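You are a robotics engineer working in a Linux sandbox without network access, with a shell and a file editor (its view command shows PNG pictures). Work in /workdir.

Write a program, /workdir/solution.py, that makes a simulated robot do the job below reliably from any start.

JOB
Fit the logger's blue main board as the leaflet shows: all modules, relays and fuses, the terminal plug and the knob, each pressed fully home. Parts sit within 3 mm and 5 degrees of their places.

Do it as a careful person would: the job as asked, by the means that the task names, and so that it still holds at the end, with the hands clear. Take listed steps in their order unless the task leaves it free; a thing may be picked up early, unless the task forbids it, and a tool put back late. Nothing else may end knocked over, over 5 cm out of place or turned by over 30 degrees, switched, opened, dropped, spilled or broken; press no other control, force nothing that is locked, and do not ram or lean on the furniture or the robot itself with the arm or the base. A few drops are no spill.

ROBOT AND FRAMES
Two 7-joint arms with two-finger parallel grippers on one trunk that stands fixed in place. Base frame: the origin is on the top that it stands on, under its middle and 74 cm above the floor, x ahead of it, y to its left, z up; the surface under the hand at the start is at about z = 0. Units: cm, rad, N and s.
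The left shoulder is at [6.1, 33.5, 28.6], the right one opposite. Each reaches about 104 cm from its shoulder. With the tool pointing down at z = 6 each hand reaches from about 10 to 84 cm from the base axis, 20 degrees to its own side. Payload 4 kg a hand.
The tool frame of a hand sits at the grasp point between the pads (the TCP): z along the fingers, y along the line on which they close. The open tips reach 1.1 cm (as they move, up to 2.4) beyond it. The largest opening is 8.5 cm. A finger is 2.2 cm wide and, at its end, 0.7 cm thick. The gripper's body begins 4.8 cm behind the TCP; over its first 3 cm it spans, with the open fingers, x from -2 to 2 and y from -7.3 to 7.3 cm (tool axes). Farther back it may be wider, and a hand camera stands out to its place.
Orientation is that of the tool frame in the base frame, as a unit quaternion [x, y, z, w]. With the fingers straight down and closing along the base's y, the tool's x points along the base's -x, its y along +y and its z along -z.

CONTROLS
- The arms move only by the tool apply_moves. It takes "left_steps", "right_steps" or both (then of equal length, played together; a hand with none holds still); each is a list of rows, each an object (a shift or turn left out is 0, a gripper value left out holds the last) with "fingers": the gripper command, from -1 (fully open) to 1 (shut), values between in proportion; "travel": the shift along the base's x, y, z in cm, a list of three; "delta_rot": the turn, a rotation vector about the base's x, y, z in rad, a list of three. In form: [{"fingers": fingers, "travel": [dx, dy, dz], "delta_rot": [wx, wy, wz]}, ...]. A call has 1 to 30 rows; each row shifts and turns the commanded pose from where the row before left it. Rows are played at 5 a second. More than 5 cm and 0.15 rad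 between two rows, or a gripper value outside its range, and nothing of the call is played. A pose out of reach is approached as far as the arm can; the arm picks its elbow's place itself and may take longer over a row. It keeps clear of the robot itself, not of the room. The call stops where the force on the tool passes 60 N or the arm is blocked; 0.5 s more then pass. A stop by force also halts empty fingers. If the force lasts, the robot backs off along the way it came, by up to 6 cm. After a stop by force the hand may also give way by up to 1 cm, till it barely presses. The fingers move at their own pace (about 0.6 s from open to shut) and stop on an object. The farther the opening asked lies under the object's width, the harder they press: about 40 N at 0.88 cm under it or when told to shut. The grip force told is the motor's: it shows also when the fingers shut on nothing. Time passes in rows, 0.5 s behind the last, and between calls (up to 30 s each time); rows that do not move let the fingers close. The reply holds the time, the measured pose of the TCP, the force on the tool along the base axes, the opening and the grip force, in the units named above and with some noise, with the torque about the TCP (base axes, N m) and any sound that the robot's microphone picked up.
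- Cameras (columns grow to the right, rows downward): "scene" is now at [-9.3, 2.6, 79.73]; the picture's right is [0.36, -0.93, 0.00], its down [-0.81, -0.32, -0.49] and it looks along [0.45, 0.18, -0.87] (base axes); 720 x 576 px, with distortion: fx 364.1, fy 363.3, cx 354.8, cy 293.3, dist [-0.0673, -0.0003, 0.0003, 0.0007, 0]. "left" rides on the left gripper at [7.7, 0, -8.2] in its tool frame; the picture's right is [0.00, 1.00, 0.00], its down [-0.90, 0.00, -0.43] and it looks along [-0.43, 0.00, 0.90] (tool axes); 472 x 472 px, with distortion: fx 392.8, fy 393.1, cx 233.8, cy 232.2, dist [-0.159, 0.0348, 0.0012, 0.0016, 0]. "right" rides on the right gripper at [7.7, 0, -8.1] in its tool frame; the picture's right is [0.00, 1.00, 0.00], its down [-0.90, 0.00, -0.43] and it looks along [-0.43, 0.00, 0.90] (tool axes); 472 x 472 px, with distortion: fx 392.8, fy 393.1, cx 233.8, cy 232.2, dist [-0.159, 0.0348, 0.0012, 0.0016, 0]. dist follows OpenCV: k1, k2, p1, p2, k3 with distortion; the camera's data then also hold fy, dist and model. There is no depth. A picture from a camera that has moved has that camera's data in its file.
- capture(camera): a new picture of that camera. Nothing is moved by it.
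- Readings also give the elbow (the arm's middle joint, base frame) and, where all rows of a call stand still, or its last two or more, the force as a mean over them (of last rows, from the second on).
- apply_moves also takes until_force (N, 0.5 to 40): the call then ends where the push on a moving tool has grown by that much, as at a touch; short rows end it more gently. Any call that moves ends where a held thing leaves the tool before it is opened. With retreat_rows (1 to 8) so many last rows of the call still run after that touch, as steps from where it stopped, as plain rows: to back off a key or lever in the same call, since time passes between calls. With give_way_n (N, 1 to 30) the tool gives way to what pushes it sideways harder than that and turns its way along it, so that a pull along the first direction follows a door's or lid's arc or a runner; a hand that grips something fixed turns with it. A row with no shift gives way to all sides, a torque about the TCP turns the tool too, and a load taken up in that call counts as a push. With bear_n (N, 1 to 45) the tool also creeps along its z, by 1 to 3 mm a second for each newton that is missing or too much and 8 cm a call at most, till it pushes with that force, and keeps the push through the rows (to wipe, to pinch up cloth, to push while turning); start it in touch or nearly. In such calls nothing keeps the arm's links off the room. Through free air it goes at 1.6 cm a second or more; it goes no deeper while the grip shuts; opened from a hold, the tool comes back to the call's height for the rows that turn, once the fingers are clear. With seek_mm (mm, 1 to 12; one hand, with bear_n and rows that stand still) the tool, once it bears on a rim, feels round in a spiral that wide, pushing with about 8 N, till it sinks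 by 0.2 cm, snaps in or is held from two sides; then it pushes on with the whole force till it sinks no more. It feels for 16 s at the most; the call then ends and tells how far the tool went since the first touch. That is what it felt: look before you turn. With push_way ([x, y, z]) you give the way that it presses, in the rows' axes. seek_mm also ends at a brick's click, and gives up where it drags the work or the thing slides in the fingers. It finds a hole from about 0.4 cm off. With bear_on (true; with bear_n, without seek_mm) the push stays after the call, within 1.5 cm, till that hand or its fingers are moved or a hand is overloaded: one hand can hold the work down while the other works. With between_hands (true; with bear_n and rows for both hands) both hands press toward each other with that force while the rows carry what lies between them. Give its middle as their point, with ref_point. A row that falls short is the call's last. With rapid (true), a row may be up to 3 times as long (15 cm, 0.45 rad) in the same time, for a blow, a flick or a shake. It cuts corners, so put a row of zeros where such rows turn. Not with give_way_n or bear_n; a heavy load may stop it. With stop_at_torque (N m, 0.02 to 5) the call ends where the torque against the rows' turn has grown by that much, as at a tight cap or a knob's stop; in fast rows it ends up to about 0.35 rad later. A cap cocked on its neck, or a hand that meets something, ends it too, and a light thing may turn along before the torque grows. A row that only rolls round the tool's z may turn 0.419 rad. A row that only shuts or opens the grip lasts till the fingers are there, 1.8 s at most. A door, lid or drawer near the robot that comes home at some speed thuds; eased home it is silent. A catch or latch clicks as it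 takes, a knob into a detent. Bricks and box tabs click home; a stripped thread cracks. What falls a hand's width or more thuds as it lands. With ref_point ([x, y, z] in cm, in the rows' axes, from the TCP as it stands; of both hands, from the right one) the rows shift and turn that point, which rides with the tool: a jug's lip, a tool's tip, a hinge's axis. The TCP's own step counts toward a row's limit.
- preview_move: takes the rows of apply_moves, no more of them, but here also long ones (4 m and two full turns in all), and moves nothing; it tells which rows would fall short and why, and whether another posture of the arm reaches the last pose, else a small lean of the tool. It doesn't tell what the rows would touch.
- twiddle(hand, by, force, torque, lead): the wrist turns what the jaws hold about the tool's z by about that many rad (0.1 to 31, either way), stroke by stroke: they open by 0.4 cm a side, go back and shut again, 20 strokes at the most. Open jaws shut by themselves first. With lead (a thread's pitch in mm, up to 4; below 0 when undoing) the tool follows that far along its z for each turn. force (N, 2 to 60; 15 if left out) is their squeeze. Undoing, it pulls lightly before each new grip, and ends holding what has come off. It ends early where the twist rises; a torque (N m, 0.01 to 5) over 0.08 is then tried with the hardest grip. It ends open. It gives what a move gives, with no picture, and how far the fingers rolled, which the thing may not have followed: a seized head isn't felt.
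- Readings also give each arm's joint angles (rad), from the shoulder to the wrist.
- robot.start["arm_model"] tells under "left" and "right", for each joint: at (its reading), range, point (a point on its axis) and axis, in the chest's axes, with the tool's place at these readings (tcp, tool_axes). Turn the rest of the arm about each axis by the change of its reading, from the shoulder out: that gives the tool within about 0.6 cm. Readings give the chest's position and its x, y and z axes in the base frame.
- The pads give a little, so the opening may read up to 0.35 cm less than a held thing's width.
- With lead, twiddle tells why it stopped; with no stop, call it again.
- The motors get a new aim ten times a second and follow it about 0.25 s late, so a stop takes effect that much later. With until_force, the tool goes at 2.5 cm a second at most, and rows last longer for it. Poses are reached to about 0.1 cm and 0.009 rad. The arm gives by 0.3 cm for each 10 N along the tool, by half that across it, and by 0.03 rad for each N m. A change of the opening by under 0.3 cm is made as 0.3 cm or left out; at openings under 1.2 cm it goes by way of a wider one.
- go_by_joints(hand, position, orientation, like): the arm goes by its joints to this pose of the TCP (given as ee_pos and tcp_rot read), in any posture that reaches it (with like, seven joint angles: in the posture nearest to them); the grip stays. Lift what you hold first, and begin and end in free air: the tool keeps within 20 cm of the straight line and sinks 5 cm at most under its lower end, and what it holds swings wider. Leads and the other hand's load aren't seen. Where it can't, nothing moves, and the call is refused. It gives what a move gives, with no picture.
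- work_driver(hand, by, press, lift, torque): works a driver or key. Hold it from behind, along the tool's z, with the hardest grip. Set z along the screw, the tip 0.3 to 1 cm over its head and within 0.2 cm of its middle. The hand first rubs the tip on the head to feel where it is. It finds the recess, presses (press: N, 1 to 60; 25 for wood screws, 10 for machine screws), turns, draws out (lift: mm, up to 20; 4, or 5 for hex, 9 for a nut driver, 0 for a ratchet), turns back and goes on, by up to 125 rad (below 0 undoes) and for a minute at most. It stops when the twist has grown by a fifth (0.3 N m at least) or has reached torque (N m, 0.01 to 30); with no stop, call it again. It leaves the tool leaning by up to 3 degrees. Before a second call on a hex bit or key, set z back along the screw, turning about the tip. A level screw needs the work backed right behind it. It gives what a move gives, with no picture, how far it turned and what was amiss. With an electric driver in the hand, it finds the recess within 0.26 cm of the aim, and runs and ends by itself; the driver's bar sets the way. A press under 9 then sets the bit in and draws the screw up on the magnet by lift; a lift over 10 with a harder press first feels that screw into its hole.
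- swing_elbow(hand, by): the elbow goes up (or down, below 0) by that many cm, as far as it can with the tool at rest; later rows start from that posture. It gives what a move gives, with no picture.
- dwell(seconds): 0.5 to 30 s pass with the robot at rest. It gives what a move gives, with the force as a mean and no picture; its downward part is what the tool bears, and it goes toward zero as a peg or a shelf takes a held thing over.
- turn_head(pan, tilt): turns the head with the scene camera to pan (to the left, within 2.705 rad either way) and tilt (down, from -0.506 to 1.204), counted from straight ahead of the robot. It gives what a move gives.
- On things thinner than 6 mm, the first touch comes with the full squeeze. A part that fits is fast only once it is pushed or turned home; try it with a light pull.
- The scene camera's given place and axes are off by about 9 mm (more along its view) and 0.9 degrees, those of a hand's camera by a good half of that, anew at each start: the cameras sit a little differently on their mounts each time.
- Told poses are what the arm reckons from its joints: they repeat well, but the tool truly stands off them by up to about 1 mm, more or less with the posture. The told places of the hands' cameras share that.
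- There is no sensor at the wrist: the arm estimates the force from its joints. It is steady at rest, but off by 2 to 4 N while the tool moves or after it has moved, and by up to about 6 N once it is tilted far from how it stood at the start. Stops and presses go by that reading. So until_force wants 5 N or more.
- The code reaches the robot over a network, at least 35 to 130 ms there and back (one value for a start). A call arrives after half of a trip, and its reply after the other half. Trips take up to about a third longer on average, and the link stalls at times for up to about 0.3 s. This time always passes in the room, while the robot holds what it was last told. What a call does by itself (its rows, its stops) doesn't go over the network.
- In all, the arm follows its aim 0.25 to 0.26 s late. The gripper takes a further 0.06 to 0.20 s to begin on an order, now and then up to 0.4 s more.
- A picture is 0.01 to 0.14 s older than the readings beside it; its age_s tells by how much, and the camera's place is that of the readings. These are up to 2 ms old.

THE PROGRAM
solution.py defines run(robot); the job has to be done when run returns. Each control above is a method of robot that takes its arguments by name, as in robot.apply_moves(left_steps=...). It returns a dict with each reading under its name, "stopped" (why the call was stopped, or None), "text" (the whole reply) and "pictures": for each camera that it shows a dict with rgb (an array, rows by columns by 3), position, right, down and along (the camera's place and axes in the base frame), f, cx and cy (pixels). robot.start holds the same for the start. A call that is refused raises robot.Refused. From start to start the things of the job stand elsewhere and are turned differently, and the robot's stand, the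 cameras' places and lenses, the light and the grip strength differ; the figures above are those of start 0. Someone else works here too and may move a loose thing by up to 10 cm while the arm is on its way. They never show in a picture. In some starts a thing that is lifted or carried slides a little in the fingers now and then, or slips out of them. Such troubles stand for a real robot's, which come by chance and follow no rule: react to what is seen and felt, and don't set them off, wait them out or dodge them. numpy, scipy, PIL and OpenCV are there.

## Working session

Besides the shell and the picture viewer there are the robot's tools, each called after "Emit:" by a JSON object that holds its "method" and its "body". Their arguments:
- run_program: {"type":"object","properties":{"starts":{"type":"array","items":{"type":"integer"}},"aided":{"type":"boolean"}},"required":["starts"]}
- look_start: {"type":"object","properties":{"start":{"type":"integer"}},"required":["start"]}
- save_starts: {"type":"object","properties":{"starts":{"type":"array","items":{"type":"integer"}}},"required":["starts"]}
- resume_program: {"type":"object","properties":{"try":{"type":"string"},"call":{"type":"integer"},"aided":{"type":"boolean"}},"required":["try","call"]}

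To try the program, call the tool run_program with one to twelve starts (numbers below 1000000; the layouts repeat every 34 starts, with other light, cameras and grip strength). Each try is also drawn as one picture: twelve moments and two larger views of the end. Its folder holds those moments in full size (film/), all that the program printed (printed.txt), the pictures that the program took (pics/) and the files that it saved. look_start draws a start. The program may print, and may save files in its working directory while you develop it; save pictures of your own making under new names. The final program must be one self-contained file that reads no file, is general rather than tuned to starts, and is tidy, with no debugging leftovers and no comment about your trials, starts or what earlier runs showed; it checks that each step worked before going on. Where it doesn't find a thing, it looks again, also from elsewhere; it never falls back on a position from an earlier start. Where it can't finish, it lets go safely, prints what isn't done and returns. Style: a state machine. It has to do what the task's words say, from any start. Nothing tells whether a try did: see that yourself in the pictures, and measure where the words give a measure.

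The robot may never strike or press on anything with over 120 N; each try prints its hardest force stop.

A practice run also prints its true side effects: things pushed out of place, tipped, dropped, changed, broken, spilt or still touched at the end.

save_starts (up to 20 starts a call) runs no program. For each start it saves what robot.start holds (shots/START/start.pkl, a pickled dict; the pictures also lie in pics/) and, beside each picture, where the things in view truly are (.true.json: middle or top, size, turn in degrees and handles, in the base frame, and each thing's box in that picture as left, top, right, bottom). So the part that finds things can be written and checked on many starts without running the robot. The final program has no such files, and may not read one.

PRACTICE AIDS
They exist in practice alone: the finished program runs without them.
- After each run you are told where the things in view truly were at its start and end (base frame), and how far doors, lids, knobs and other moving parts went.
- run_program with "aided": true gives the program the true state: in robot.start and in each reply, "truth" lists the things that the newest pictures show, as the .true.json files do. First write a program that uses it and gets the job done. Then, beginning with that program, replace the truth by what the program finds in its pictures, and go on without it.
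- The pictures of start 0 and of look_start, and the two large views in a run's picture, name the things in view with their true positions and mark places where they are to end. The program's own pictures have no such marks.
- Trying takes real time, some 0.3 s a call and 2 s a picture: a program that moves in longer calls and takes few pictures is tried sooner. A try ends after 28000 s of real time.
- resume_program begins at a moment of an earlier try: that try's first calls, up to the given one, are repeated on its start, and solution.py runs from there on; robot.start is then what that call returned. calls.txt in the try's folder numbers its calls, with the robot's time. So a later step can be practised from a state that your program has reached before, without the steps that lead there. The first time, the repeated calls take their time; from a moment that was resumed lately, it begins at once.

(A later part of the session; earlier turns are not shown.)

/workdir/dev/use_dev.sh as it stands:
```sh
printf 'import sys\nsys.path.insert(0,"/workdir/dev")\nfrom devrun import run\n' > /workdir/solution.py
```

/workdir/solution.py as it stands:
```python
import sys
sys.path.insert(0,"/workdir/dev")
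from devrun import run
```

Emit:
{"method": "run_program", "body": {"starts": [4], "aided": true}}

```text
start 4: the program ran to its end; ended at 54 s after 68 calls; force stops 0; side effects: none; picture: runs/014_start4/film.png
truly, at the start (base frame, cm): blue main board middle [29.7, 1.8, 2.1], turned -85.0 degrees; display module middle [35.5, 26.0, 0.9], turned 10.0 degrees; controller module middle [38.9, 47.8, 0.9], turned -141.0 degrees; red driver module middle [38.0, -36.2, 1.4], turned -69.0 degrees; purple shunt module middle [25.1, -19.3, 1.0], turned 109.0 degrees; orange relay middle [32.5, -26.6, 1.1], turned -168.0 degrees; orange relay middle [7.7, -17.7, 1.1], turned -140.0 degrees; red blade fuse middle [24.5, 20.1, 0.2], turned -80.0 degrees; blue blade fuse middle [7.8, 7.4, 0.2], turned 140.0 degrees; green terminal plug middle [38.7, -17.4, 0.8], turned -58.0 degrees; silver knob middle [32.4, -19.0, 0.9], turned -103.0 degrees; logger leaflet middle [53.8, 2.0, 13.3], turned -84.0 degrees; fuse stand middle [27.5, 36.5, 0.6], turned -90.0 degrees
truly, at the end (base frame, cm): blue main board middle [29.7, 1.8, 2.1], turned -85.0 degrees; display module middle [35.5, 26.0, 0.9], turned 10.0 degrees; controller module middle [38.9, 47.8, 0.9], turned -141.0 degrees; red driver module middle [38.0, -36.2, 1.4], turned -69.0 degrees; purple shunt module middle [25.1, -19.3, 1.0], turned 109.0 degrees; orange relay middle [32.5, -26.6, 1.1], turned -168.0 degrees; orange relay middle [7.7, -17.7, 1.1], turned -140.0 degrees; red blade fuse middle [24.5, 20.1, 0.2], turned -80.0 degrees; blue blade fuse middle [7.8, 7.4, 0.2], turned 140.0 degrees; green terminal plug middle [38.7, -17.4, 0.8], turned -58.0 degrees; silver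 knob middle [32.4, -19.0, 0.9], turned -103.0 degrees; fuse stand middle [27.5, 36.5, 0.6], turned -90.0 degrees; logger leaflet middle [53.8, 2.0, 13.3], turned -84.0 degrees
  0.   12.    0.    0.  ] | [0.06 0.18 0.03] [10.  3. -2.] [ 5.  0.  4. -3.  7.  8. -4.]
[ 0.    0.25  0.   10.    0.    0.  ] | [0.08 0.17 0.05] [10.  3. -2.] [ 5.  0.  4. -3.  7.  8. -4.]
[0.   0.25 0.   8.   0.   0.  ] | [0.07 0.17 0.04] [10.  3. -2.] [ 5.  0.  4. -3.  7.  8. -4.]
[0.   0.25 0.   6.   0.   0.  ] | [0.07 0.17 0.04] [10.  3. -2.] [ 5.  0.  4. -3.  7.  8. -4.]
[0.   0.25 0.   4.   0.   0.  ] | [0.07 0.17 0.04] [10.  1. -0.] [ 5.  0.  4. -3.  7.  8. -4.]
[0.   0.25 0.   2.   0.   0.  ] | [0.07 0.19 0.04] [-0.  0. -2.] [-7. -2. -1.  0.  1.  1.  7.]
[0.   0.25 0.   0.   0.   0.  ] | [0.08 0.18 0.04] [-0.  0. -2.] [-7. -2. -1.  0.  1.  1.  7.]
[ 0.    0.25 -0.05  0.    0.    0.  ] | [0.07 0.18 0.04] [-0.  0. -2.] [-7. -2. -1.  0.  1.  1.  7.]
[ 0.    0.25 -0.1   0.    0.    0.  ] | [ 0.06  0.19 -0.09] [-0.  0. -2.] [-6.  1.  0.  2.  3. -2.  5.]
[ 0.    0.25 -0.15  0.    0.    0.  ] | [ 0.07  0.2  -0.07] [-0.  0. -2.] [-6.  1.  0.  2.  3. -2.  5.]
[ 0.    0.25 -0.2   0.    0.    0.  ] | [ 0.06  0.19 -0.19] [-0.  0. -2.] [-4.  3.  2.  2.  5. -6.  3.]
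[ 0.    0.25 -0.25  0.    0.    0.  ] | [ 0.07  0.19 -0.17] [-0.  0. -2.] [-4.  3.  2.  2.  5. -6.  3.]
[ 0.    0.25 -0.3   0.    0.    0.  ] | [ 0.06  0.18 -0.27] [-0.  0. -2.] [-2.  7.  4.  4.  7. -9.  2.]
[ 0.    0.25 -0.35  0.    0.    0.  ] | [ 0.08  0.18 -0.26] [-0.  0. -2.] [-4.  5.  4.  4.  7. -9.  2.]
[ 0.    0.25 -0.4   0.    0.    0.  ] | [ 0.06  0.19 -0.38] [-0.  0. -2.] [ -2.   8.   4.   5.   8. -13.   0.]
[ 0.    0.25 -0.45  0.    0.    0.  ] | [ 0.08  0.19 -0.37] [-0.  0. -2.] [ -2.   8.   4.   5.   8. -13.   0.]
[ 0.    0.25 -0.5   0.    0.    0.  ] | [ 0.06  0.17 -0.47] [-0.  0. -2.] [  0.  10.   6.   7.  10. -16.  -2.]
[ 0.    0.25 -0.55  0.    0.    0.  ] | [ 0.08  0.17 -0.46] [-0.  0. -2.] [  0.  10.   6.   5.  10. -16.  -2.]
[ 0.    0.25 -0.6   0.    0.    0.  ] | [ 0.06  0.16 -0.57] [-0.  0. -2.] [  1.  14.   7.   7.  14. -20.  -4.]
[ 0.    0.25 -0.65  0.    0.    0.  ] | [ 0.07  0.16 -0.56] [-0.  0. -2.] [  1.  14.   7.   7.  14. -20.  -4.]
[ 0.    0.25 -0.7   0.    0.    0.  ] | [ 0.07  0.18 -0.67] [-0.  0. -2.] [  3.  15.   9.   9.  15. -23.  -5.]
[ 0.    0.25 -0.7   0.    0.    0.  ] | [ 0.07  0.18 -0.66] [-0.  0. -2.] [  1.  15.   9.   9.  15. -23.  -5.]
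[ 0.    0.25 -0.7   0.    0.    0.  ] | [ 0.07  0.18 -0.66] [-0.  0. -2.] [  1.  15.   9.   9.  15. -23.  -5.]
[ 0.    0.25 -0.7   0.    0.    0.  ] | [ 0.07  0.18 -0.66] [-0.  0. -2.] [  1.  15.   9.   9.  15. -23.  -5.]
```

```bash
cd /workdir && cat runs/014_start4/printed.txt; sh dev/use_dev.sh
```

```text
[0.025 0.    0.    0.    0.    0.   ] | [ 0.08 -0.02  0.07] [-0.  0. -2.] [ 0.  0.  0. -3.  0.  3.  3.]
[0.05 0.   0.   0.   0.   0.  ] | [ 0.08 -0.02  0.07] [-0.  0. -2.] [ 0.  0.  0. -3.  0.  3.  3.]
[0.075 0.    0.    0.    0.    0.   ] | [ 0.08 -0.02  0.07] [-0.  0. -2.] [ 0.  0.  0. -3.  0.  3.  3.]
[0.1 0.  0.  0.  0.  0. ] | [ 0.21 -0.02  0.06] [-0.  0. -2.] [-2.  1.  0. -7.  0.  5.  5.]
[0.125 0.    0.    0.    0.    0.   ] | [ 0.2  -0.02  0.06] [-0.  0. -2.] [-2.  1.  0. -5.  0.  5.  5.]
[0.15 0.   0.   0.   0.   0.  ] | [ 0.2  -0.02  0.06] [-0.  0. -2.] [-2.  1.  0. -5.  0.  5.  5.]
[0.175 0.    0.    0.    0.    0.   ] | [ 0.2  -0.02  0.06] [-0.  0. -2.] [-2.  1.  0. -5.  0.  5.  5.]
[0.2 0.  0.  0.  0.  0. ] | [ 0.2  -0.02  0.06] [-0.  0. -2.] [-2.  1.  0. -5.  0.  5.  5.]
[0.225 0.    0.    0.    0.    0.   ] | [0.3  0.01 0.06] [-0.  0. -2.] [-2.  3.  0. -9.  1.  7.  7.]
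[0.25 0.   0.   0.   0.   0.  ] | [0.3  0.01 0.06] [-0.  0. -2.] [-2.  3.  0. -9.  1.  5.  5.]
[0.275 0.    0.    0.    0.    0.   ] | [0.3  0.01 0.06] [-0.  0. -2.] [-2.  3.  0. -9.  1.  5.  5.]
[0.3 0.  0.  0.  0.  0. ] | [0.3  0.01 0.06] [-0.  0. -2.] [-2.  3.  0. -9.  1.  5.  5.]
[0.275 0.    0.    0.    0.    0.   ] | [0.3  0.01 0.06] [-0.  0. -2.] [-2.  3.  0. -9.  1.  5.  5.]
[0.25 0.   0.   0.   0.   0.  ] | [0.3  0.01 0.06] [-0.  0. -2.] [-2.  3.  0. -9.  1.  5.  5.]
[0.225 0.    0.    0.    0.    0.   ] | [0.3  0.01 0.06] [-0.  0. -2.] [-2.  3.  0. -9.  1.  5.  5.]
[0.2 0.  0.  0.  0.  0. ] | [0.3  0.01 0.06] [-0.  0. -2.] [-2.  3.  0. -9.  1.  5.  5.]
[0.175 0.    0.    0.    0.    0.   ] | [ 0.19 -0.01  0.06] [-0.  0. -2.] [-2.  1.  0. -5.  0.  3.  5.]
[0.15 0.   0.   0.   0.   0.  ] | [0.2  0.   0.07] [-0.  0. -2.] [-2.  1.  0. -5.  0.  5.  5.]
[0.125 0.    0.    0.    0.    0.   ] | [0.2  0.   0.07] [-0.  0. -2.] [-2.  1.  0. -5.  0.  5.  5.]
[0.1 0.  0.  0.  0.  0. ] | [0.2  0.   0.07] [-0.  0. -2.] [-2.  1.  0. -5.  0.  5.  5.]
[0.075 0.    0.    0.    0.    0.   ] | [0.2  0.   0.07] [-0.  0. -2.] [-2.  1.  0. -5.  0.  5.  5.]
[0.05 0.   0.   0.   0.   0.  ] | [ 0.07 -0.05  0.04] [-0.  0. -2.] [ 0.  0. -1. -3.  0.  3.  3.]
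[0.025 0.    0.    0.    0.    0.   ] | [ 0.08 -0.05  0.05] [-0.  0. -2.] [ 0.  0. -1. -3.  0.  3.  3.]
[0. 0. 0. 0. 0. 0.] | [ 0.08 -0.05  0.04] [-0.  0. -2.] [ 0.  0. -1. -3.  0.  3.  3.]
[0.    0.025 0.    0.    0.    0.   ] | [ 0.08 -0.05  0.04] [-0.  0. -2.] [ 0.  0. -1. -3.  0.  3.  3.]
[0.   0.05 0.   0.   0.   0.  ] | [ 0.08 -0.05  0.04] [-0.  0. -2.] [ 0.  0. -1. -3.  0.  3.  3.]
[0.    0.075 0.    0.    0.    0.   ] | [ 0.08 -0.05  0.04] [-0.  0. -2.] [ 0.  0. -1. -3.  0.  3.  3.]
[0.  0.1 0.  0.  0.  0. ] | [0.09 0.08 0.06] [-0.  0. -2.] [-4.  0. -1. -2.  0.  1.  5.]
[0.    0.125 0.    0.    0.    0.   ] | [0.1  0.07 0.06] [-0.  0. -2.] [-4.  0.  0. -2.  0.  1.  5.]
[0.   0.15 0.   0.   0.   0.  ] | [0.09 0.07 0.06] [-0.  0. -2.] [-4.  0.  0. -2.  0.  1.  5.]
[0.    0.175 0.    0.    0.    0.   ] | [0.09 0.07 0.06] [-0.  0. -2.] [-4.  0.  0. -2.  0.  1.  5.]
[0.  0.2 0.  0.  0.  0. ] | [0.09 0.07 0.06] [-0.  0. -2.] [-4.  0.  0. -2.  0.  1.  5.]
[0.    0.225 0.    0.    0.    0.   ] | [0.06 0.19 0.05] [-0.  0. -2.] [-7. -2.  0.  0.  0.  1.  9.]
[0.   0.25 0.   0.   0.   0.  ] | [0.07 0.18 0.05] [-0.  0. -2.] [-7. -2.  0.  0.  0.  1.  9.]
[0.   0.25 0.   2.   0.   0.  ] | [0.07 0.18 0.05] [-0.  0. -2.] [-7. -2.  0.  0.  0.  1.  9.]
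[0.   0.25 0.   4.   0.   0.  ] | [0.07 0.18 0.05] [-0.  0. -2.] [-7. -2.  0.  0.  0.  1.  9.]
[0.   0.25 0.   6.   0.   0.  ] | [0.07 0.17 0.05] [10.  3. -2.] [ 5.  0.  4. -5.  7.  8. -4.]
[0.   0.25 0.   8.   0.   0.  ] | [0.07 0.17 0.04] [10.  3. -2.] [ 5.  0.  4. -3.  7.  8. -4.]
[ 0.    0.25  0.   10.    0.    0.  ] | [0.07 0.18 0.05] [10.  3. -0.] [ 5.  0.  4. -3.  7.  8. -4.]
[ 0.    0.25  0.   12.    0.    0.  ] | [0.07 0.17 0.05] [10.  3. -2.] [ 5.  0.  4. -3.  7.  8. -4.]
[ 0.    0.25  0.   14.    0.    0.  ] | [0.07 0.17 0.05] [10.  3. -2.] [ 5.  0.  4. -3.  7.  8. -4.]
[ 0.    0.25  0.   16.    0.    0.  ] | [0.08 0.15 0.04] [17.  5. -2.] [ 15.   3.   9.  -9.  14.  15. -16.]
[ 0.    0.25  0.   14.    0.    0.  ] | [0.07 0.17 0.04] [17.  5. -2.] [ 15.   3.   9.  -9.  14.  15. -16.]
[ 0.    0.25  0.   12.    0.    0.  ] | [0.06 0.18 0.03] [10.  3. -2.] [ 5.  0.  4. -3.  7.  8. -4.]
[ 0.    0.25  0.   10.    0.    0.  ] | [0.08 0.17 0.05] [10.  3. -2.] [ 5.  0.  4. -3.  7.  8. -4.]
[0.   0.25 0.   8.   0.   0.  ] | [0.07 0.17 0.04] [10.  3. -2.] [ 5.  0.  4. -3.  7.  8. -4.]
[0.   0.25 0.   6.   0.   0.  ] | [0.07 0.17 0.04] [10.  3. -2.] [ 5.  0.  4. -3.  7.  8. -4.]
[0.   0.25 0.   4.   0.   0.  ] | [0.07 0.17 0.04] [10.  1. -0.] [ 5.  0.  4. -3.  7.  8. -4.]
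[0.   0.25 0.   2.   0.   0.  ] | [0.07 0.19 0.04] [-0.  0. -2.] [-7. -2. -1.  0.  1.  1.  7.]
[0.   0.25 0.   0.   0.   0.  ] | [0.08 0.18 0.04] [-0.  0. -2.] [-7. -2. -1.  0.  1.  1.  7.]
[ 0.    0.25 -0.05  0.    0.    0.  ] | [0.07 0.18 0.04] [-0.  0. -2.] [-7. -2. -1.  0.  1.  1.  7.]
[ 0.    0.25 -0.1   0.    0.    0.  ] | [ 0.06  0.19 -0.09] [-0.  0. -2.] [-6.  1.  0.  2.  3. -2.  5.]
[ 0.    0.25 -0.15  0.    0.    0.  ] | [ 0.07  0.2  -0.07] [-0.  0. -2.] [-6.  1.  0.  2.  3. -2.  5.]
[ 0.    0.25 -0.2   0.    0.    0.  ] | [ 0.06  0.19 -0.19] [-0.  0. -2.] [-4.  3.  2.  2.  5. -6.  3.]
[ 0.    0.25 -0.25  0.    0.    0.  ] | [ 0.07  0.19 -0.17] [-0.  0. -2.] [-4.  3.  2.  2.  5. -6.  3.]
[ 0.    0.25 -0.3   0.    0.    0.  ] | [ 0.06  0.18 -0.27] [-0.  0. -2.] [-2.  7.  4.  4.  7. -9.  2.]
[ 0.    0.25 -0.35  0.    0.    0.  ] | [ 0.08  0.18 -0.26] [-0.  0. -2.] [-4.  5.  4.  4.  7. -9.  2.]
[ 0.    0.25 -0.4   0.    0.    0.  ] | [ 0.06  0.19 -0.38] [-0.  0. -2.] [ -2.   8.   4.   5.   8. -13.   0.]
[ 0.    0.25 -0.45  0.    0.    0.  ] | [ 0.08  0.19 -0.37] [-0.  0. -2.] [ -2.   8.   4.   5.   8. -13.   0.]
[ 0.    0.25 -0.5   0.    0.    0.  ] | [ 0.06  0.17 -0.47] [-0.  0. -2.] [  0.  10.   6.   7.  10. -16.  -2.]
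[ 0.    0.25 -0.55  0.    0.    0.  ] | [ 0.08  0.17 -0.46] [-0.  0. -2.] [  0.  10.   6.   5.  10. -16.  -2.]
[ 0.    0.25 -0.6   0.    0.    0.  ] | [ 0.06  0.16 -0.57] [-0.  0. -2.] [  1.  14.   7.   7.  14. -20.  -4.]
[ 0.    0.25 -0.65  0.    0.    0.  ] | [ 0.07  0.16 -0.56] [-0.  0. -2.] [  1.  14.   7.   7.  14. -20.  -4.]
[ 0.    0.25 -0.7   0.    0.    0.  ] | [ 0.07  0.18 -0.67] [-0.  0. -2.] [  3.  15.   9.   9.  15. -23.  -5.]
[ 0.    0.25 -0.7   0.    0.    0.  ] | [ 0.07  0.18 -0.66] [-0.  0. -2.] [  1.  15.   9.   9.  15. -23.  -5.]
[ 0.    0.25 -0.7   0.    0.    0.  ] | [ 0.07  0.18 -0.66] [-0.  0. -2.] [  1.  15.   9.   9.  15. -23.  -5.]
[ 0.    0.25 -0.7   0.    0.    0.  ] | [ 0.07  0.18 -0.66] [-0.  0. -2.] [  1.  15.   9.   9.  15. -23.  -5.]
```

```bash
cd /workdir; ls; wc -l src/* dev/*.py
```

```text
dev
pics
runs
shots
solution.py
src
start0
viz
    20 src/00_head.py
   160 src/10_geometry.py
    69 src/15_model.py
   155 src/20_things.py
   205 src/30_vision.py
   270 src/35_search.py
   325 src/40_arm.py
    77 src/45_room.py
   232 src/50_world.py
   209 src/55_plan.py
   104 src/60_rig.py
   131 src/65_moves.py
   414 src/70_job.py
    43 dev/ba.py
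    32 dev/base.py
     3 dev/build.py
    15 dev/colours.py
    90 dev/devrun.py
    63 dev/dims.py
    26 dev/exp1.py
    12 dev/fitboard.py
    16 dev/fitparts.py
    53 dev/gather.py
    30 dev/hooks.py
    47 dev/kin0.py
     4 dev/lib.py
    20 dev/map.py
    19 dev/meas.py
     9 dev/mont.py
    16 dev/ov.py
    11 dev/pics.py
    43 dev/replay.py
    50 dev/shapes.py
     7 dev/showlog.py
     2 dev/sub.py
    15 dev/t_grid.py
    36 dev/t_plan.py
    28 dev/t_room.py
    40 dev/t_search.py
    11 dev/t_sides.py
    15 dev/t_track.py
    11 dev/zero.py
  3138 total
```

```bash
cd /workdir; cat src/00_head.py src/10_geometry.py src/15_model.py src/20_things.py
```

```text
"""Fits the logger's main board in the order of its leaflet.

The head camera finds the table, the leaflet, the board and the loose parts. The hand
cameras are calibrated on the board and then measure each part on the table, in the
fingers and in its socket, by fitting box models to the edges in the picture. A planner
with its own kinematics picks arm, grip and route, and sets a part down in between where
it has to be turned upright or passed to the other arm. A state machine (Job) drives it.

Lengths are in cm, angles in rad; poses are 4 x 4 matrices in the base frame.
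"""
import copy
import itertools
from dataclasses import dataclass
from functools import lru_cache

import cv2
import numpy as np
from scipy.ndimage import distance_transform_edt
from scipy.spatial import ConvexHull
from scipy.spatial.transform import Rotation
# ---------------------------------------------------------------------------- geometry

EX, EY, EZ = np.eye(3)
CORNERS = np.array(list(itertools.product((-1.0, 1.0), repeat=3)))


def unit(v):
    return v / np.maximum(np.linalg.norm(v, axis=-1, keepdims=True), 1e-9)


def turn(vector):
    return Rotation.from_rotvec(vector).as_matrix()


def turn_vector(matrix):
    return Rotation.from_matrix(matrix).as_rotvec()


def pose(rotation=None, place=(0, 0, 0)):
    out = np.eye(4)
    out[:3, :3] = np.eye(3) if rotation is None else rotation
    out[:3, 3] = place
    return out


def flat_pose(x, y, yaw, z=0.0):
    return pose(turn(EZ * yaw), (x, y, z))


def inverse(t):
    return pose(t[:3, :3].T, -t[:3, :3].T @ t[:3, 3])


def carry(t, points):
    return np.asarray(points, float) @ t[:3, :3].T + t[:3, 3]


def raised(t, height):
    return pose(place=EZ * height) @ t


def nudge(step, about=(0, 0, 0)):
    """The motion that turns by step[3:] about a point and shifts by step[:3]."""
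    rotation = turn(step[3:])
    return pose(rotation, step[:3] + about - rotation @ about)


def difference(a, b, about=(0, 0, 0)):
    """The step that nudge() needs to bring pose b onto pose a."""
    motion = a @ inverse(b)
    return np.r_[carry(motion, about) - about, turn_vector(motion[:3, :3])]


def lifting(direction):
    """The least rotation that makes a direction point up."""
    axis = np.cross(direction, EZ)
    return turn((unit(axis) if np.linalg.norm(axis) > 1e-6 else EX) * np.arccos(np.clip(direction[2], -1, 1)))


def heading(v):
    return np.arctan2(v[1], v[0])


def level(angle):
    return np.array([np.cos(angle), np.sin(angle), 0.0])


class Boxes:
    """A set of oriented boxes: middles, axes (as columns) and half sizes."""

    def __init__(self, middle=(), axes=(), half=()):
        self.middle = np.reshape(middle, (-1, 3)).astype(float)
        self.axes = np.reshape(axes, (-1, 3, 3)).astype(float)
        self.half = np.reshape(half, (-1, 3)).astype(float)

    @staticmethod
    def of(spans):
        """Boxes along the axes, each given as (x0, x1, y0, y1, z0, z1)."""
        spans = np.reshape(spans, (-1, 3, 2))
        return Boxes(spans.mean(2), [np.eye(3)] * len(spans), np.ptp(spans, axis=2) / 2)

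    @staticmethod
    def join(sets):
        sets = [Boxes(), *sets]
        return Boxes(*(np.concatenate([getattr(s, name) for s in sets])
                       for name in ("middle", "axes", "half")))

    def __len__(self):
        return len(self.middle)

    def __getitem__(self, which):
        return Boxes(self.middle[which], self.axes[which], self.half[which])

    def moved(self, t):
        return Boxes(carry(t, self.middle), t[:3, :3] @ self.axes, self.half)

    def grown(self, margin):
        return Boxes(self.middle, self.axes, self.half + margin)

    def corners(self):
        return self.middle[:, None] + (CORNERS * self.half[:, None]) @ self.axes.transpose(0, 2, 1)

    def bottom(self):
        return (self.middle[:, 2] - (np.abs(self.axes[:, 2]) * self.half).sum(1)).min()

    def bottoms(self, poses):
        """The height of the lowest corner for each pose of the set."""
        return (poses[:, 2, :3] @ self.corners().reshape(-1, 3).T).min(1) + poses[:, 2, 3]

    def near(self, point, reach):
        return self[self.distance(point)[0] < reach]

    def _along_axes(self, vectors):
        vectors = np.reshape(vectors, (-1, 3))
        return (vectors @ self.axes.transpose(1, 0, 2).reshape(3, -1)).reshape(len(vectors), len(self), 3)

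    def local(self, points):
        """Each point in the frame of each box."""
        return self._along_axes(points) - np.einsum("bi,bij->bj", self.middle, self.axes)

    def distance(self, points):
        """Signed distance of each point from each box."""
        x, y, z = np.moveaxis(np.abs(self.local(points)) - self.half, 2, 0)
        outside = np.sqrt(np.maximum(x, 0) ** 2 + np.maximum(y, 0) ** 2 + np.maximum(z, 0) ** 2)
        return outside + np.minimum(np.maximum(np.maximum(x, y), z), 0)

    def entry(self, origin, rays):
        """Where each ray enters each box, in lengths of the ray (inf for a miss)."""
        start, rate = self.local(origin), 1 / (self._along_axes(rays) + 1e-12)
        centre, reach = -start * rate, self.half * np.abs(rate)
        first, last = np.moveaxis(centre - reach, 2, 0), np.moveaxis(centre + reach, 2, 0)
        near = np.maximum(np.maximum(first[0], first[1]), first[2])
        far = np.minimum(np.minimum(last[0], last[1]), last[2])
        return np.where((near <= far) & (near > 0), near, np.inf)

    def separation(self, other):
        """Pair by pair, the widest gap along any separating axis (below 0: they overlap)."""
        r = self.axes.transpose(0, 2, 1) @ other.axes
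        t = np.einsum("ni,nij->nj", other.middle - self.middle, self.axes)
        a, b, size = self.half, other.half, np.abs(r)
        own = np.abs(t) - a - np.einsum("nij,nj->ni", size, b)
        theirs = np.abs(np.einsum("ni,nij->nj", t, r)) - b - np.einsum("nij,ni->nj", size, a)
        i, j = [1, 2, 0], [2, 0, 1]
        across = (np.abs(t[:, j, None] * r[:, i] - t[:, i, None] * r[:, j])
                  - a[:, i, None] * size[:, j] - a[:, j, None] * size[:, i]
                  - b[:, None, i] * size[:, :, j] - b[:, None, j] * size[:, :, i])
        length = np.sqrt(np.maximum(1 - r * r, 1e-12))
        across = np.where(length > 0.05, across / length, -np.inf)
        return np.hstack([own, theirs, across.reshape(-1, 9)]).max(1)

    def clearance(self, poses, shape, enough=1.0):
        """For each pose of another set of boxes, how far it stays from these (at most enough)."""
        rotations, origins = poses[:, :3, :3], poses[:, :3, 3]
        placed = Boxes(shape.middle @ rotations.transpose(0, 2, 1) + origins[:, None],
                       rotations[:, None] @ shape.axes, np.tile(shape.half, (len(poses), 1)))
        gap = np.full(len(placed), float(enough))
        theirs, mine = np.nonzero(self.distance(placed.middle) < np.linalg.norm(placed.half, axis=1)[:, None] + enough)
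        if len(mine):
            np.minimum.at(gap, theirs, placed[theirs].separation(self[mine]))
        return gap.reshape(len(poses), -1).min(1)
# ---------------------------------------------------------------------------- box models

# Colours as they show in a picture that is balanced on the table's mat.
COLOURS = {
    "mat": (100, 140, 100), "black": (42, 43, 43), "hole": (6, 7, 7), "steel": (132, 134, 129),
    "white": (195, 193, 178), "board": (18, 42, 86), "laminate": (26, 68, 36), "pine": (25, 52, 33),
    "screen": (62, 87, 163), "red": (178, 52, 44), "wine": (95, 24, 18), "violet": (62, 32, 78),
    "orange": (205, 104, 30), "green": (55, 130, 66), "blue": (45, 95, 180), "navy": (20, 34, 58),
    "grey": (111, 114, 108), "solder": (100, 105, 98), "mirror": (130, 188, 134),
}
PAINTS = list(COLOURS)
DULL_PAINTS = ("black", "hole", "mirror", "solder", "navy")
PALETTE = np.array(list(COLOURS.values()), np.float32)


def block(paint, x, y, length, depth, low, high):
    return paint, Boxes([(x, y, (low + high) / 2)], [np.eye(3)], [(length / 2, depth / 2, (high - low) / 2)])


def drum(paint, x, y, diameter, low, high, count=4):
    """An upright cylinder, as the union of slats turned about its axis."""
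    half_angle = np.pi / 2 / count
    radius = diameter / 2 / np.sqrt(np.sinc(1 / count))
    half = (radius * np.cos(half_angle), radius * np.sin(half_angle), (high - low) / 2)
    return paint, Boxes([(x, y, (low + high) / 2)] * count,
                        [turn(EZ * 2 * half_angle * k) for k in range(count)], [half] * count)


class Model:
    """A rigid thing made of painted boxes, with points along its edges."""

    def __init__(self, pieces, spacing=0.12):
        self.boxes = Boxes.join(boxes for _, boxes in pieces)
        self.paints = np.concatenate([[PAINTS.index(paint)] * len(boxes) for paint, boxes in pieces])
        corners = self.boxes.corners().reshape(-1, 3)
        self.low, self.high = corners.min(0), corners.max(0)
        self.middle, self.radius = (self.low + self.high) / 2, np.linalg.norm(self.high - self.low) / 2
        self.hull = Boxes([self.middle], [np.eye(3)], [(self.high - self.low) / 2])
        self.solid = self.boxes[self.boxes.half.min(1) > 0.02]
        points, ways = [], []
        for middle, axes, half in zip(self.boxes.middle, self.boxes.axes, self.boxes.half):
            for axis in np.nonzero(half > 0.09)[0]:
                count = max(1, int(2 * half[axis] / spacing) - 1)
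                for corner in CORNERS[CORNERS[:, axis] > 0]:
                    local = np.tile(corner, (count, 1))
                    local[:, axis] = np.linspace(-1, 1, count + 2)[1:-1]
                    points.append(middle + (local * half) @ axes.T)
                    ways += [axes[:, axis]] * count
        points = np.vstack(points)
        exposed = self.boxes.distance(points).min(1) > -0.004
        self.points, self.ways = points[exposed], np.array(ways)[exposed]

    def placed(self, rotation, middle):
        return pose(rotation, middle - rotation @ self.middle)

    def laid(self, rotation, x, y, height=0.0):
        """The pose with its middle over a point and its lowest corner at a height."""
        place = self.placed(rotation, np.array([x, y, 0.0]))
        return raised(place, height - self.boxes.moved(place).bottom())

    def resting_sides(self):
        """The directions that can point up when the thing lies still on a table."""
        weight = np.average(self.boxes.middle, axis=0, weights=self.boxes.half.prod(1))
        planes = ConvexHull(self.boxes.corners().reshape(-1, 3)).equations
        normals, depths = planes[:, :3], -planes[:, 3] - planes[:, :3] @ weight
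        slant = normals @ normals.T
        others = slant < np.cos(0.02)
        steady = ~(others & (depths[:, None] * (slant + 0.07 * np.sqrt(np.abs(1 - slant ** 2))) > depths)).any(1)
        return -normals[steady][np.argsort(depths[steady])]
# ---------------------------------------------------------------------------- the things of the job
# A part's frame has the board's axes when it is fitted, with the origin under its tongues.

TONGUE, DECK, SOCKET_TOP = 0.8, 1.8, 2.7
CARD_TOP = TONGUE + 0.16
HALF_TURN = flat_pose(0, 0, np.pi)

# Keyed pairs of tongues: half their spacing, the length of the one at +y, the length of the other.
KEYS = {"display": (1.35, 4.1, 2.4), "controller": (1.2, 4.8, 3.3), "driver": (1.45, 2.6, 1.6),
        "shunt": (1.05, 2.0, 1.1), "relay": (0.64, 2.0, 1.2)}
PLUG_TONGUES = ((-0.56, 0.97), (0.76, 0.57))

# The leaflet's steps in their order: the kind of part and its place on the board.
STEPS = (("display", -6.2, 3.8), ("controller", -6.6, -1.4), ("driver", 1.4, 3.8), ("shunt", 0.8, -1.4),
         ("relay", 7.2, 4.2), ("relay", 7.2, -0.2), ("red fuse", -8.6, -5.4), ("blue fuse", -4.6, -5.4),
         ("plug", 0.8, -5.3), ("knob", 7.6, -4.4))


def decal(paint, x, y, length, depth, height):
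    return block(paint, x, y, length, depth, height - 0.01, height + 0.003)


def socket(paint, x, y, length, depth, low, high, rim):
    return [block(paint, x, y, length, depth, low, high),
            decal("hole", x, y, length - 2 * rim, depth - 2 * rim, high)]


def tongues(name):
    spacing, *lengths = KEYS[name]
    return [block("black", 0, y, length, 0.44, 0, TONGUE) for y, length in zip((spacing, -spacing), lengths)]


def module(name, paint, length, depth, *fittings):
    spacing, *lengths = KEYS[name]
    pins = [decal("solder", 0, y, row - 0.1, 0.15, CARD_TOP) for y, row in zip((spacing, -spacing), lengths)]
    return Model([*tongues(name), block(paint, 0, 0, length, depth, TONGUE, CARD_TOP), *pins, *fittings])


def fuse(paint):
    return Model([*(block("steel", x, 0, 0.52, 0.07, 0, 0.65) for x in (-0.46, 0.46)),
                  block(paint, 0, 0, 1.85, 0.41, 0.65, 1.7), block(paint, 0, 0, 1.92, 0.47, 1.7, 1.9)], 0.08)


def main_board():
    pieces = [block("steel", 0, 0, 24.4, 15.4, 0, 0.6), block("board", 0, 0, 22.0, 13.4, DECK - 0.16, DECK)]
    pieces += [drum("steel", x, y, 0.52, DECK, DECK + 0.12, 3) for x in (-10.52, 10.52) for y in (-6.22, 6.22)]
    for name, x, y in STEPS:
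        if name in KEYS:
            spacing, *lengths = KEYS[name]
            for side, length in zip((spacing, -spacing), lengths):
                pieces += socket("black", x, y + side, length + 0.48, 0.93, DECK, SOCKET_TOP, 0.18)
        elif name == "plug":
            for side, length in PLUG_TONGUES:
                pieces += socket("green", x + side, y, length + 0.44, 1.22, DECK, SOCKET_TOP, 0.14)
        elif name == "knob":
            pieces += [block("steel", x, y, 1.3, 1.3, DECK, 2.48), drum("steel", x, y, 0.6, 2.48, 4.3, 3)]
        else:
            pieces += socket("white", x, y, 2.06, 0.75, DECK, SOCKET_TOP, 0.28)
    return Model(pieces, 0.25)


def clasp(axis, x, y, length, depth, low, high, dislike=0.0, yaw=0.0):
    """A block of a part whose two faces across an axis the pads can hold."""
    half = np.array([length, depth, high - low]) / 2
    order = [(axis + 1) % 3, (axis + 2) % 3, axis]
    return Clasp(pose(turn(EZ * yaw)[:, order], (x, y, (low + high) / 2)), half[order], dislike)


@dataclass
class Clasp:
    """Its frame has z across the two faces; half holds its half sizes in that frame."""
    frame: np.ndarray
    half: np.ndarray
    dislike: float

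    @property
    def width(self):
        return 2 * self.half[2]


class Kind:
    """A kind of thing. Twins are the turns that change nothing, the double is one that is easily mistaken.

    Its origin is at the height home when it is fitted, and lead above that when it first meets its socket.
    The margin is what the fingers keep from everything else while they hold it.
    """

    def __init__(self, model, clasps=(), symmetry=1, double=EZ, home=2.0, lead=0.7, margin=0.17):
        self.model, self.clasps, self.home, self.lead, self.margin = model, clasps, home, lead, margin
        self.double = None if double is None else nudge(np.r_[0, 0, 0, double * np.pi], model.middle)
        self.twins = [flat_pose(0, 0, 2 * np.pi * k / symmetry) for k in range(symmetry)]
        self.sides = []
        for up in model.resting_sides():
            if all(up @ twin[:3, :3] @ other < 0.97 for other in self.sides for twin in self.twins):
                self.sides.append(up)
        self.telling = [paint for paint in np.unique(model.paints) if PAINTS[paint] not in DULL_PAINTS]


def module_kind(name, paint, length, depth, fittings, grip_block, dislikes):
    spacing, long, short = KEYS[name]
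    clasps = [clasp(axis, *grip_block, dislike) for axis, dislike in enumerate(dislikes)]
    clasps += [clasp(1, 0, 0, short, 2 * spacing + 0.44, 0, TONGUE, 1.0),
               clasp(0, 0, spacing, long, 0.44, 0, TONGUE, 1.5)]
    return Kind(module(name, paint, length, depth, *fittings), clasps)


def fuse_kind(paint):
    clasps = [*(clasp(axis, 0, 0, 1.9, 0.44, 0.65, 1.9) for axis in (0, 1)), clasp(2, 0, 0, 1.9, 0.44, 0, 1.9, 3.0)]
    return Kind(fuse(paint), clasps, symmetry=2, double=None, home=2.1, lead=0.6, margin=0.06)


BOARD = main_board()
KINDS = {
    "display": module_kind(
        "display", "laminate", 8.0, 3.6,
        [block("black", 0, 0, 7.08, 2.36, CARD_TOP, 1.86), decal("screen", 0, 0, 6.42, 1.53, 1.86)],
        (0, 0, 7.08, 2.36, CARD_TOP, 1.86), (1.0, 0.0)),
    "controller": module_kind(
        "controller", "pine", 6.2, 3.0,
        [block("steel", -0.6, 0, 3.0, 1.7, CARD_TOP, 1.75), block("steel", 2.68, 0, 0.84, 0.9, CARD_TOP, 1.28),
         drum("red", -2.63, 0.29, 0.38, CARD_TOP, 1.17, 2)],
        (-0.6, 0, 3.0, 1.7, CARD_TOP, 1.75), (1.0, 0.0)),
    "driver": module_kind(
        "driver", "wine", 3.6, 3.6,
        [block("black", -0.39, 0, 2.2, 2.0, CARD_TOP, 1.25),
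         *(block("black", -1.415 + 0.41 * k, 0, 0.15, 2.0, 1.25, 2.68) for k in range(6)),
         *(drum("navy", 1.25, y, 0.77, CARD_TOP, 2.02, 3) for y in (-0.49, 0.49)),
         *(drum("steel", 1.25, y, 0.57, 2.01, 2.04, 3) for y in (-0.49, 0.49))],
        (-0.39, 0, 2.2, 2.0, CARD_TOP, 2.68), (1.0, 0.0)),
    "shunt": module_kind(
        "shunt", "violet", 3.0, 2.8, [block("white", -0.2, 0, 2.2, 1.2, CARD_TOP, 1.95)],
        (-0.2, 0, 2.2, 1.2, CARD_TOP, 1.95), (0.0, 0.8)),
    "relay": Kind(
        Model([*tongues("relay"), block("black", 0, 0, 2.78, 2.16, TONGUE, 1.2),
               block("orange", 0, 0, 2.78, 2.16, 1.2, 3.87), decal("white", 0, 0.67, 1.7, 0.36, 3.87)]),
        [*(clasp(axis, 0, 0, 2.78, 2.16, TONGUE, 3.87) for axis in (0, 1)), clasp(2, 0, 0, 1.2, 1.7, 0, 3.87, 2.0)]),
    "red fuse": fuse_kind("red"),
    "blue fuse": fuse_kind("blue"),
    "plug": Kind(
        Model([*(block("green", x, 0, length, 0.79, 0, TONGUE) for x, length in PLUG_TONGUES),
               block("green", 0, 0, 2.39, 1.47, TONGUE, 2.27)], 0.1),
        [*(clasp(axis, 0, 0, 2.39, 1.47, TONGUE, 2.27) for axis in (0, 1)), clasp(2, 0, 0, 2.0, 0.79, 0, 2.27, 2.0)]),
    "knob": Kind(
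        Model([drum("mirror", 0, 0, 2.0, 0, 1.65, 6), drum("steel", 0, 0, 1.93, 1.65, 1.68, 6),
               drum("hole", 0, 0, 0.65, -0.003, 0.01, 2)], 0.1),
        [clasp(1, 0, 0, 0.6, 2.02, 0, 1.68, 0.0, yaw) for yaw in np.arange(6) * np.pi / 6],
        symmetry=12, double=EX, home=3.2, lead=1.1),
    "stand": Kind(
        Model([block("grey", 0, 0, 4.4, 7.58, 0, 0.3),
               *(piece for y in (-2, 2) for piece in socket("grey", 0, y, 2.15, 0.85, 0.3, 1.2, 0.3))], 0.2),
        symmetry=2, double=None),
}
BOARD_KIND = Kind(BOARD)
BOARD_KIND.sides, BOARD_KIND.telling = [EZ], [PAINTS.index("board")]
FUSES = (KINDS["red fuse"], KINDS["blue fuse"])
```

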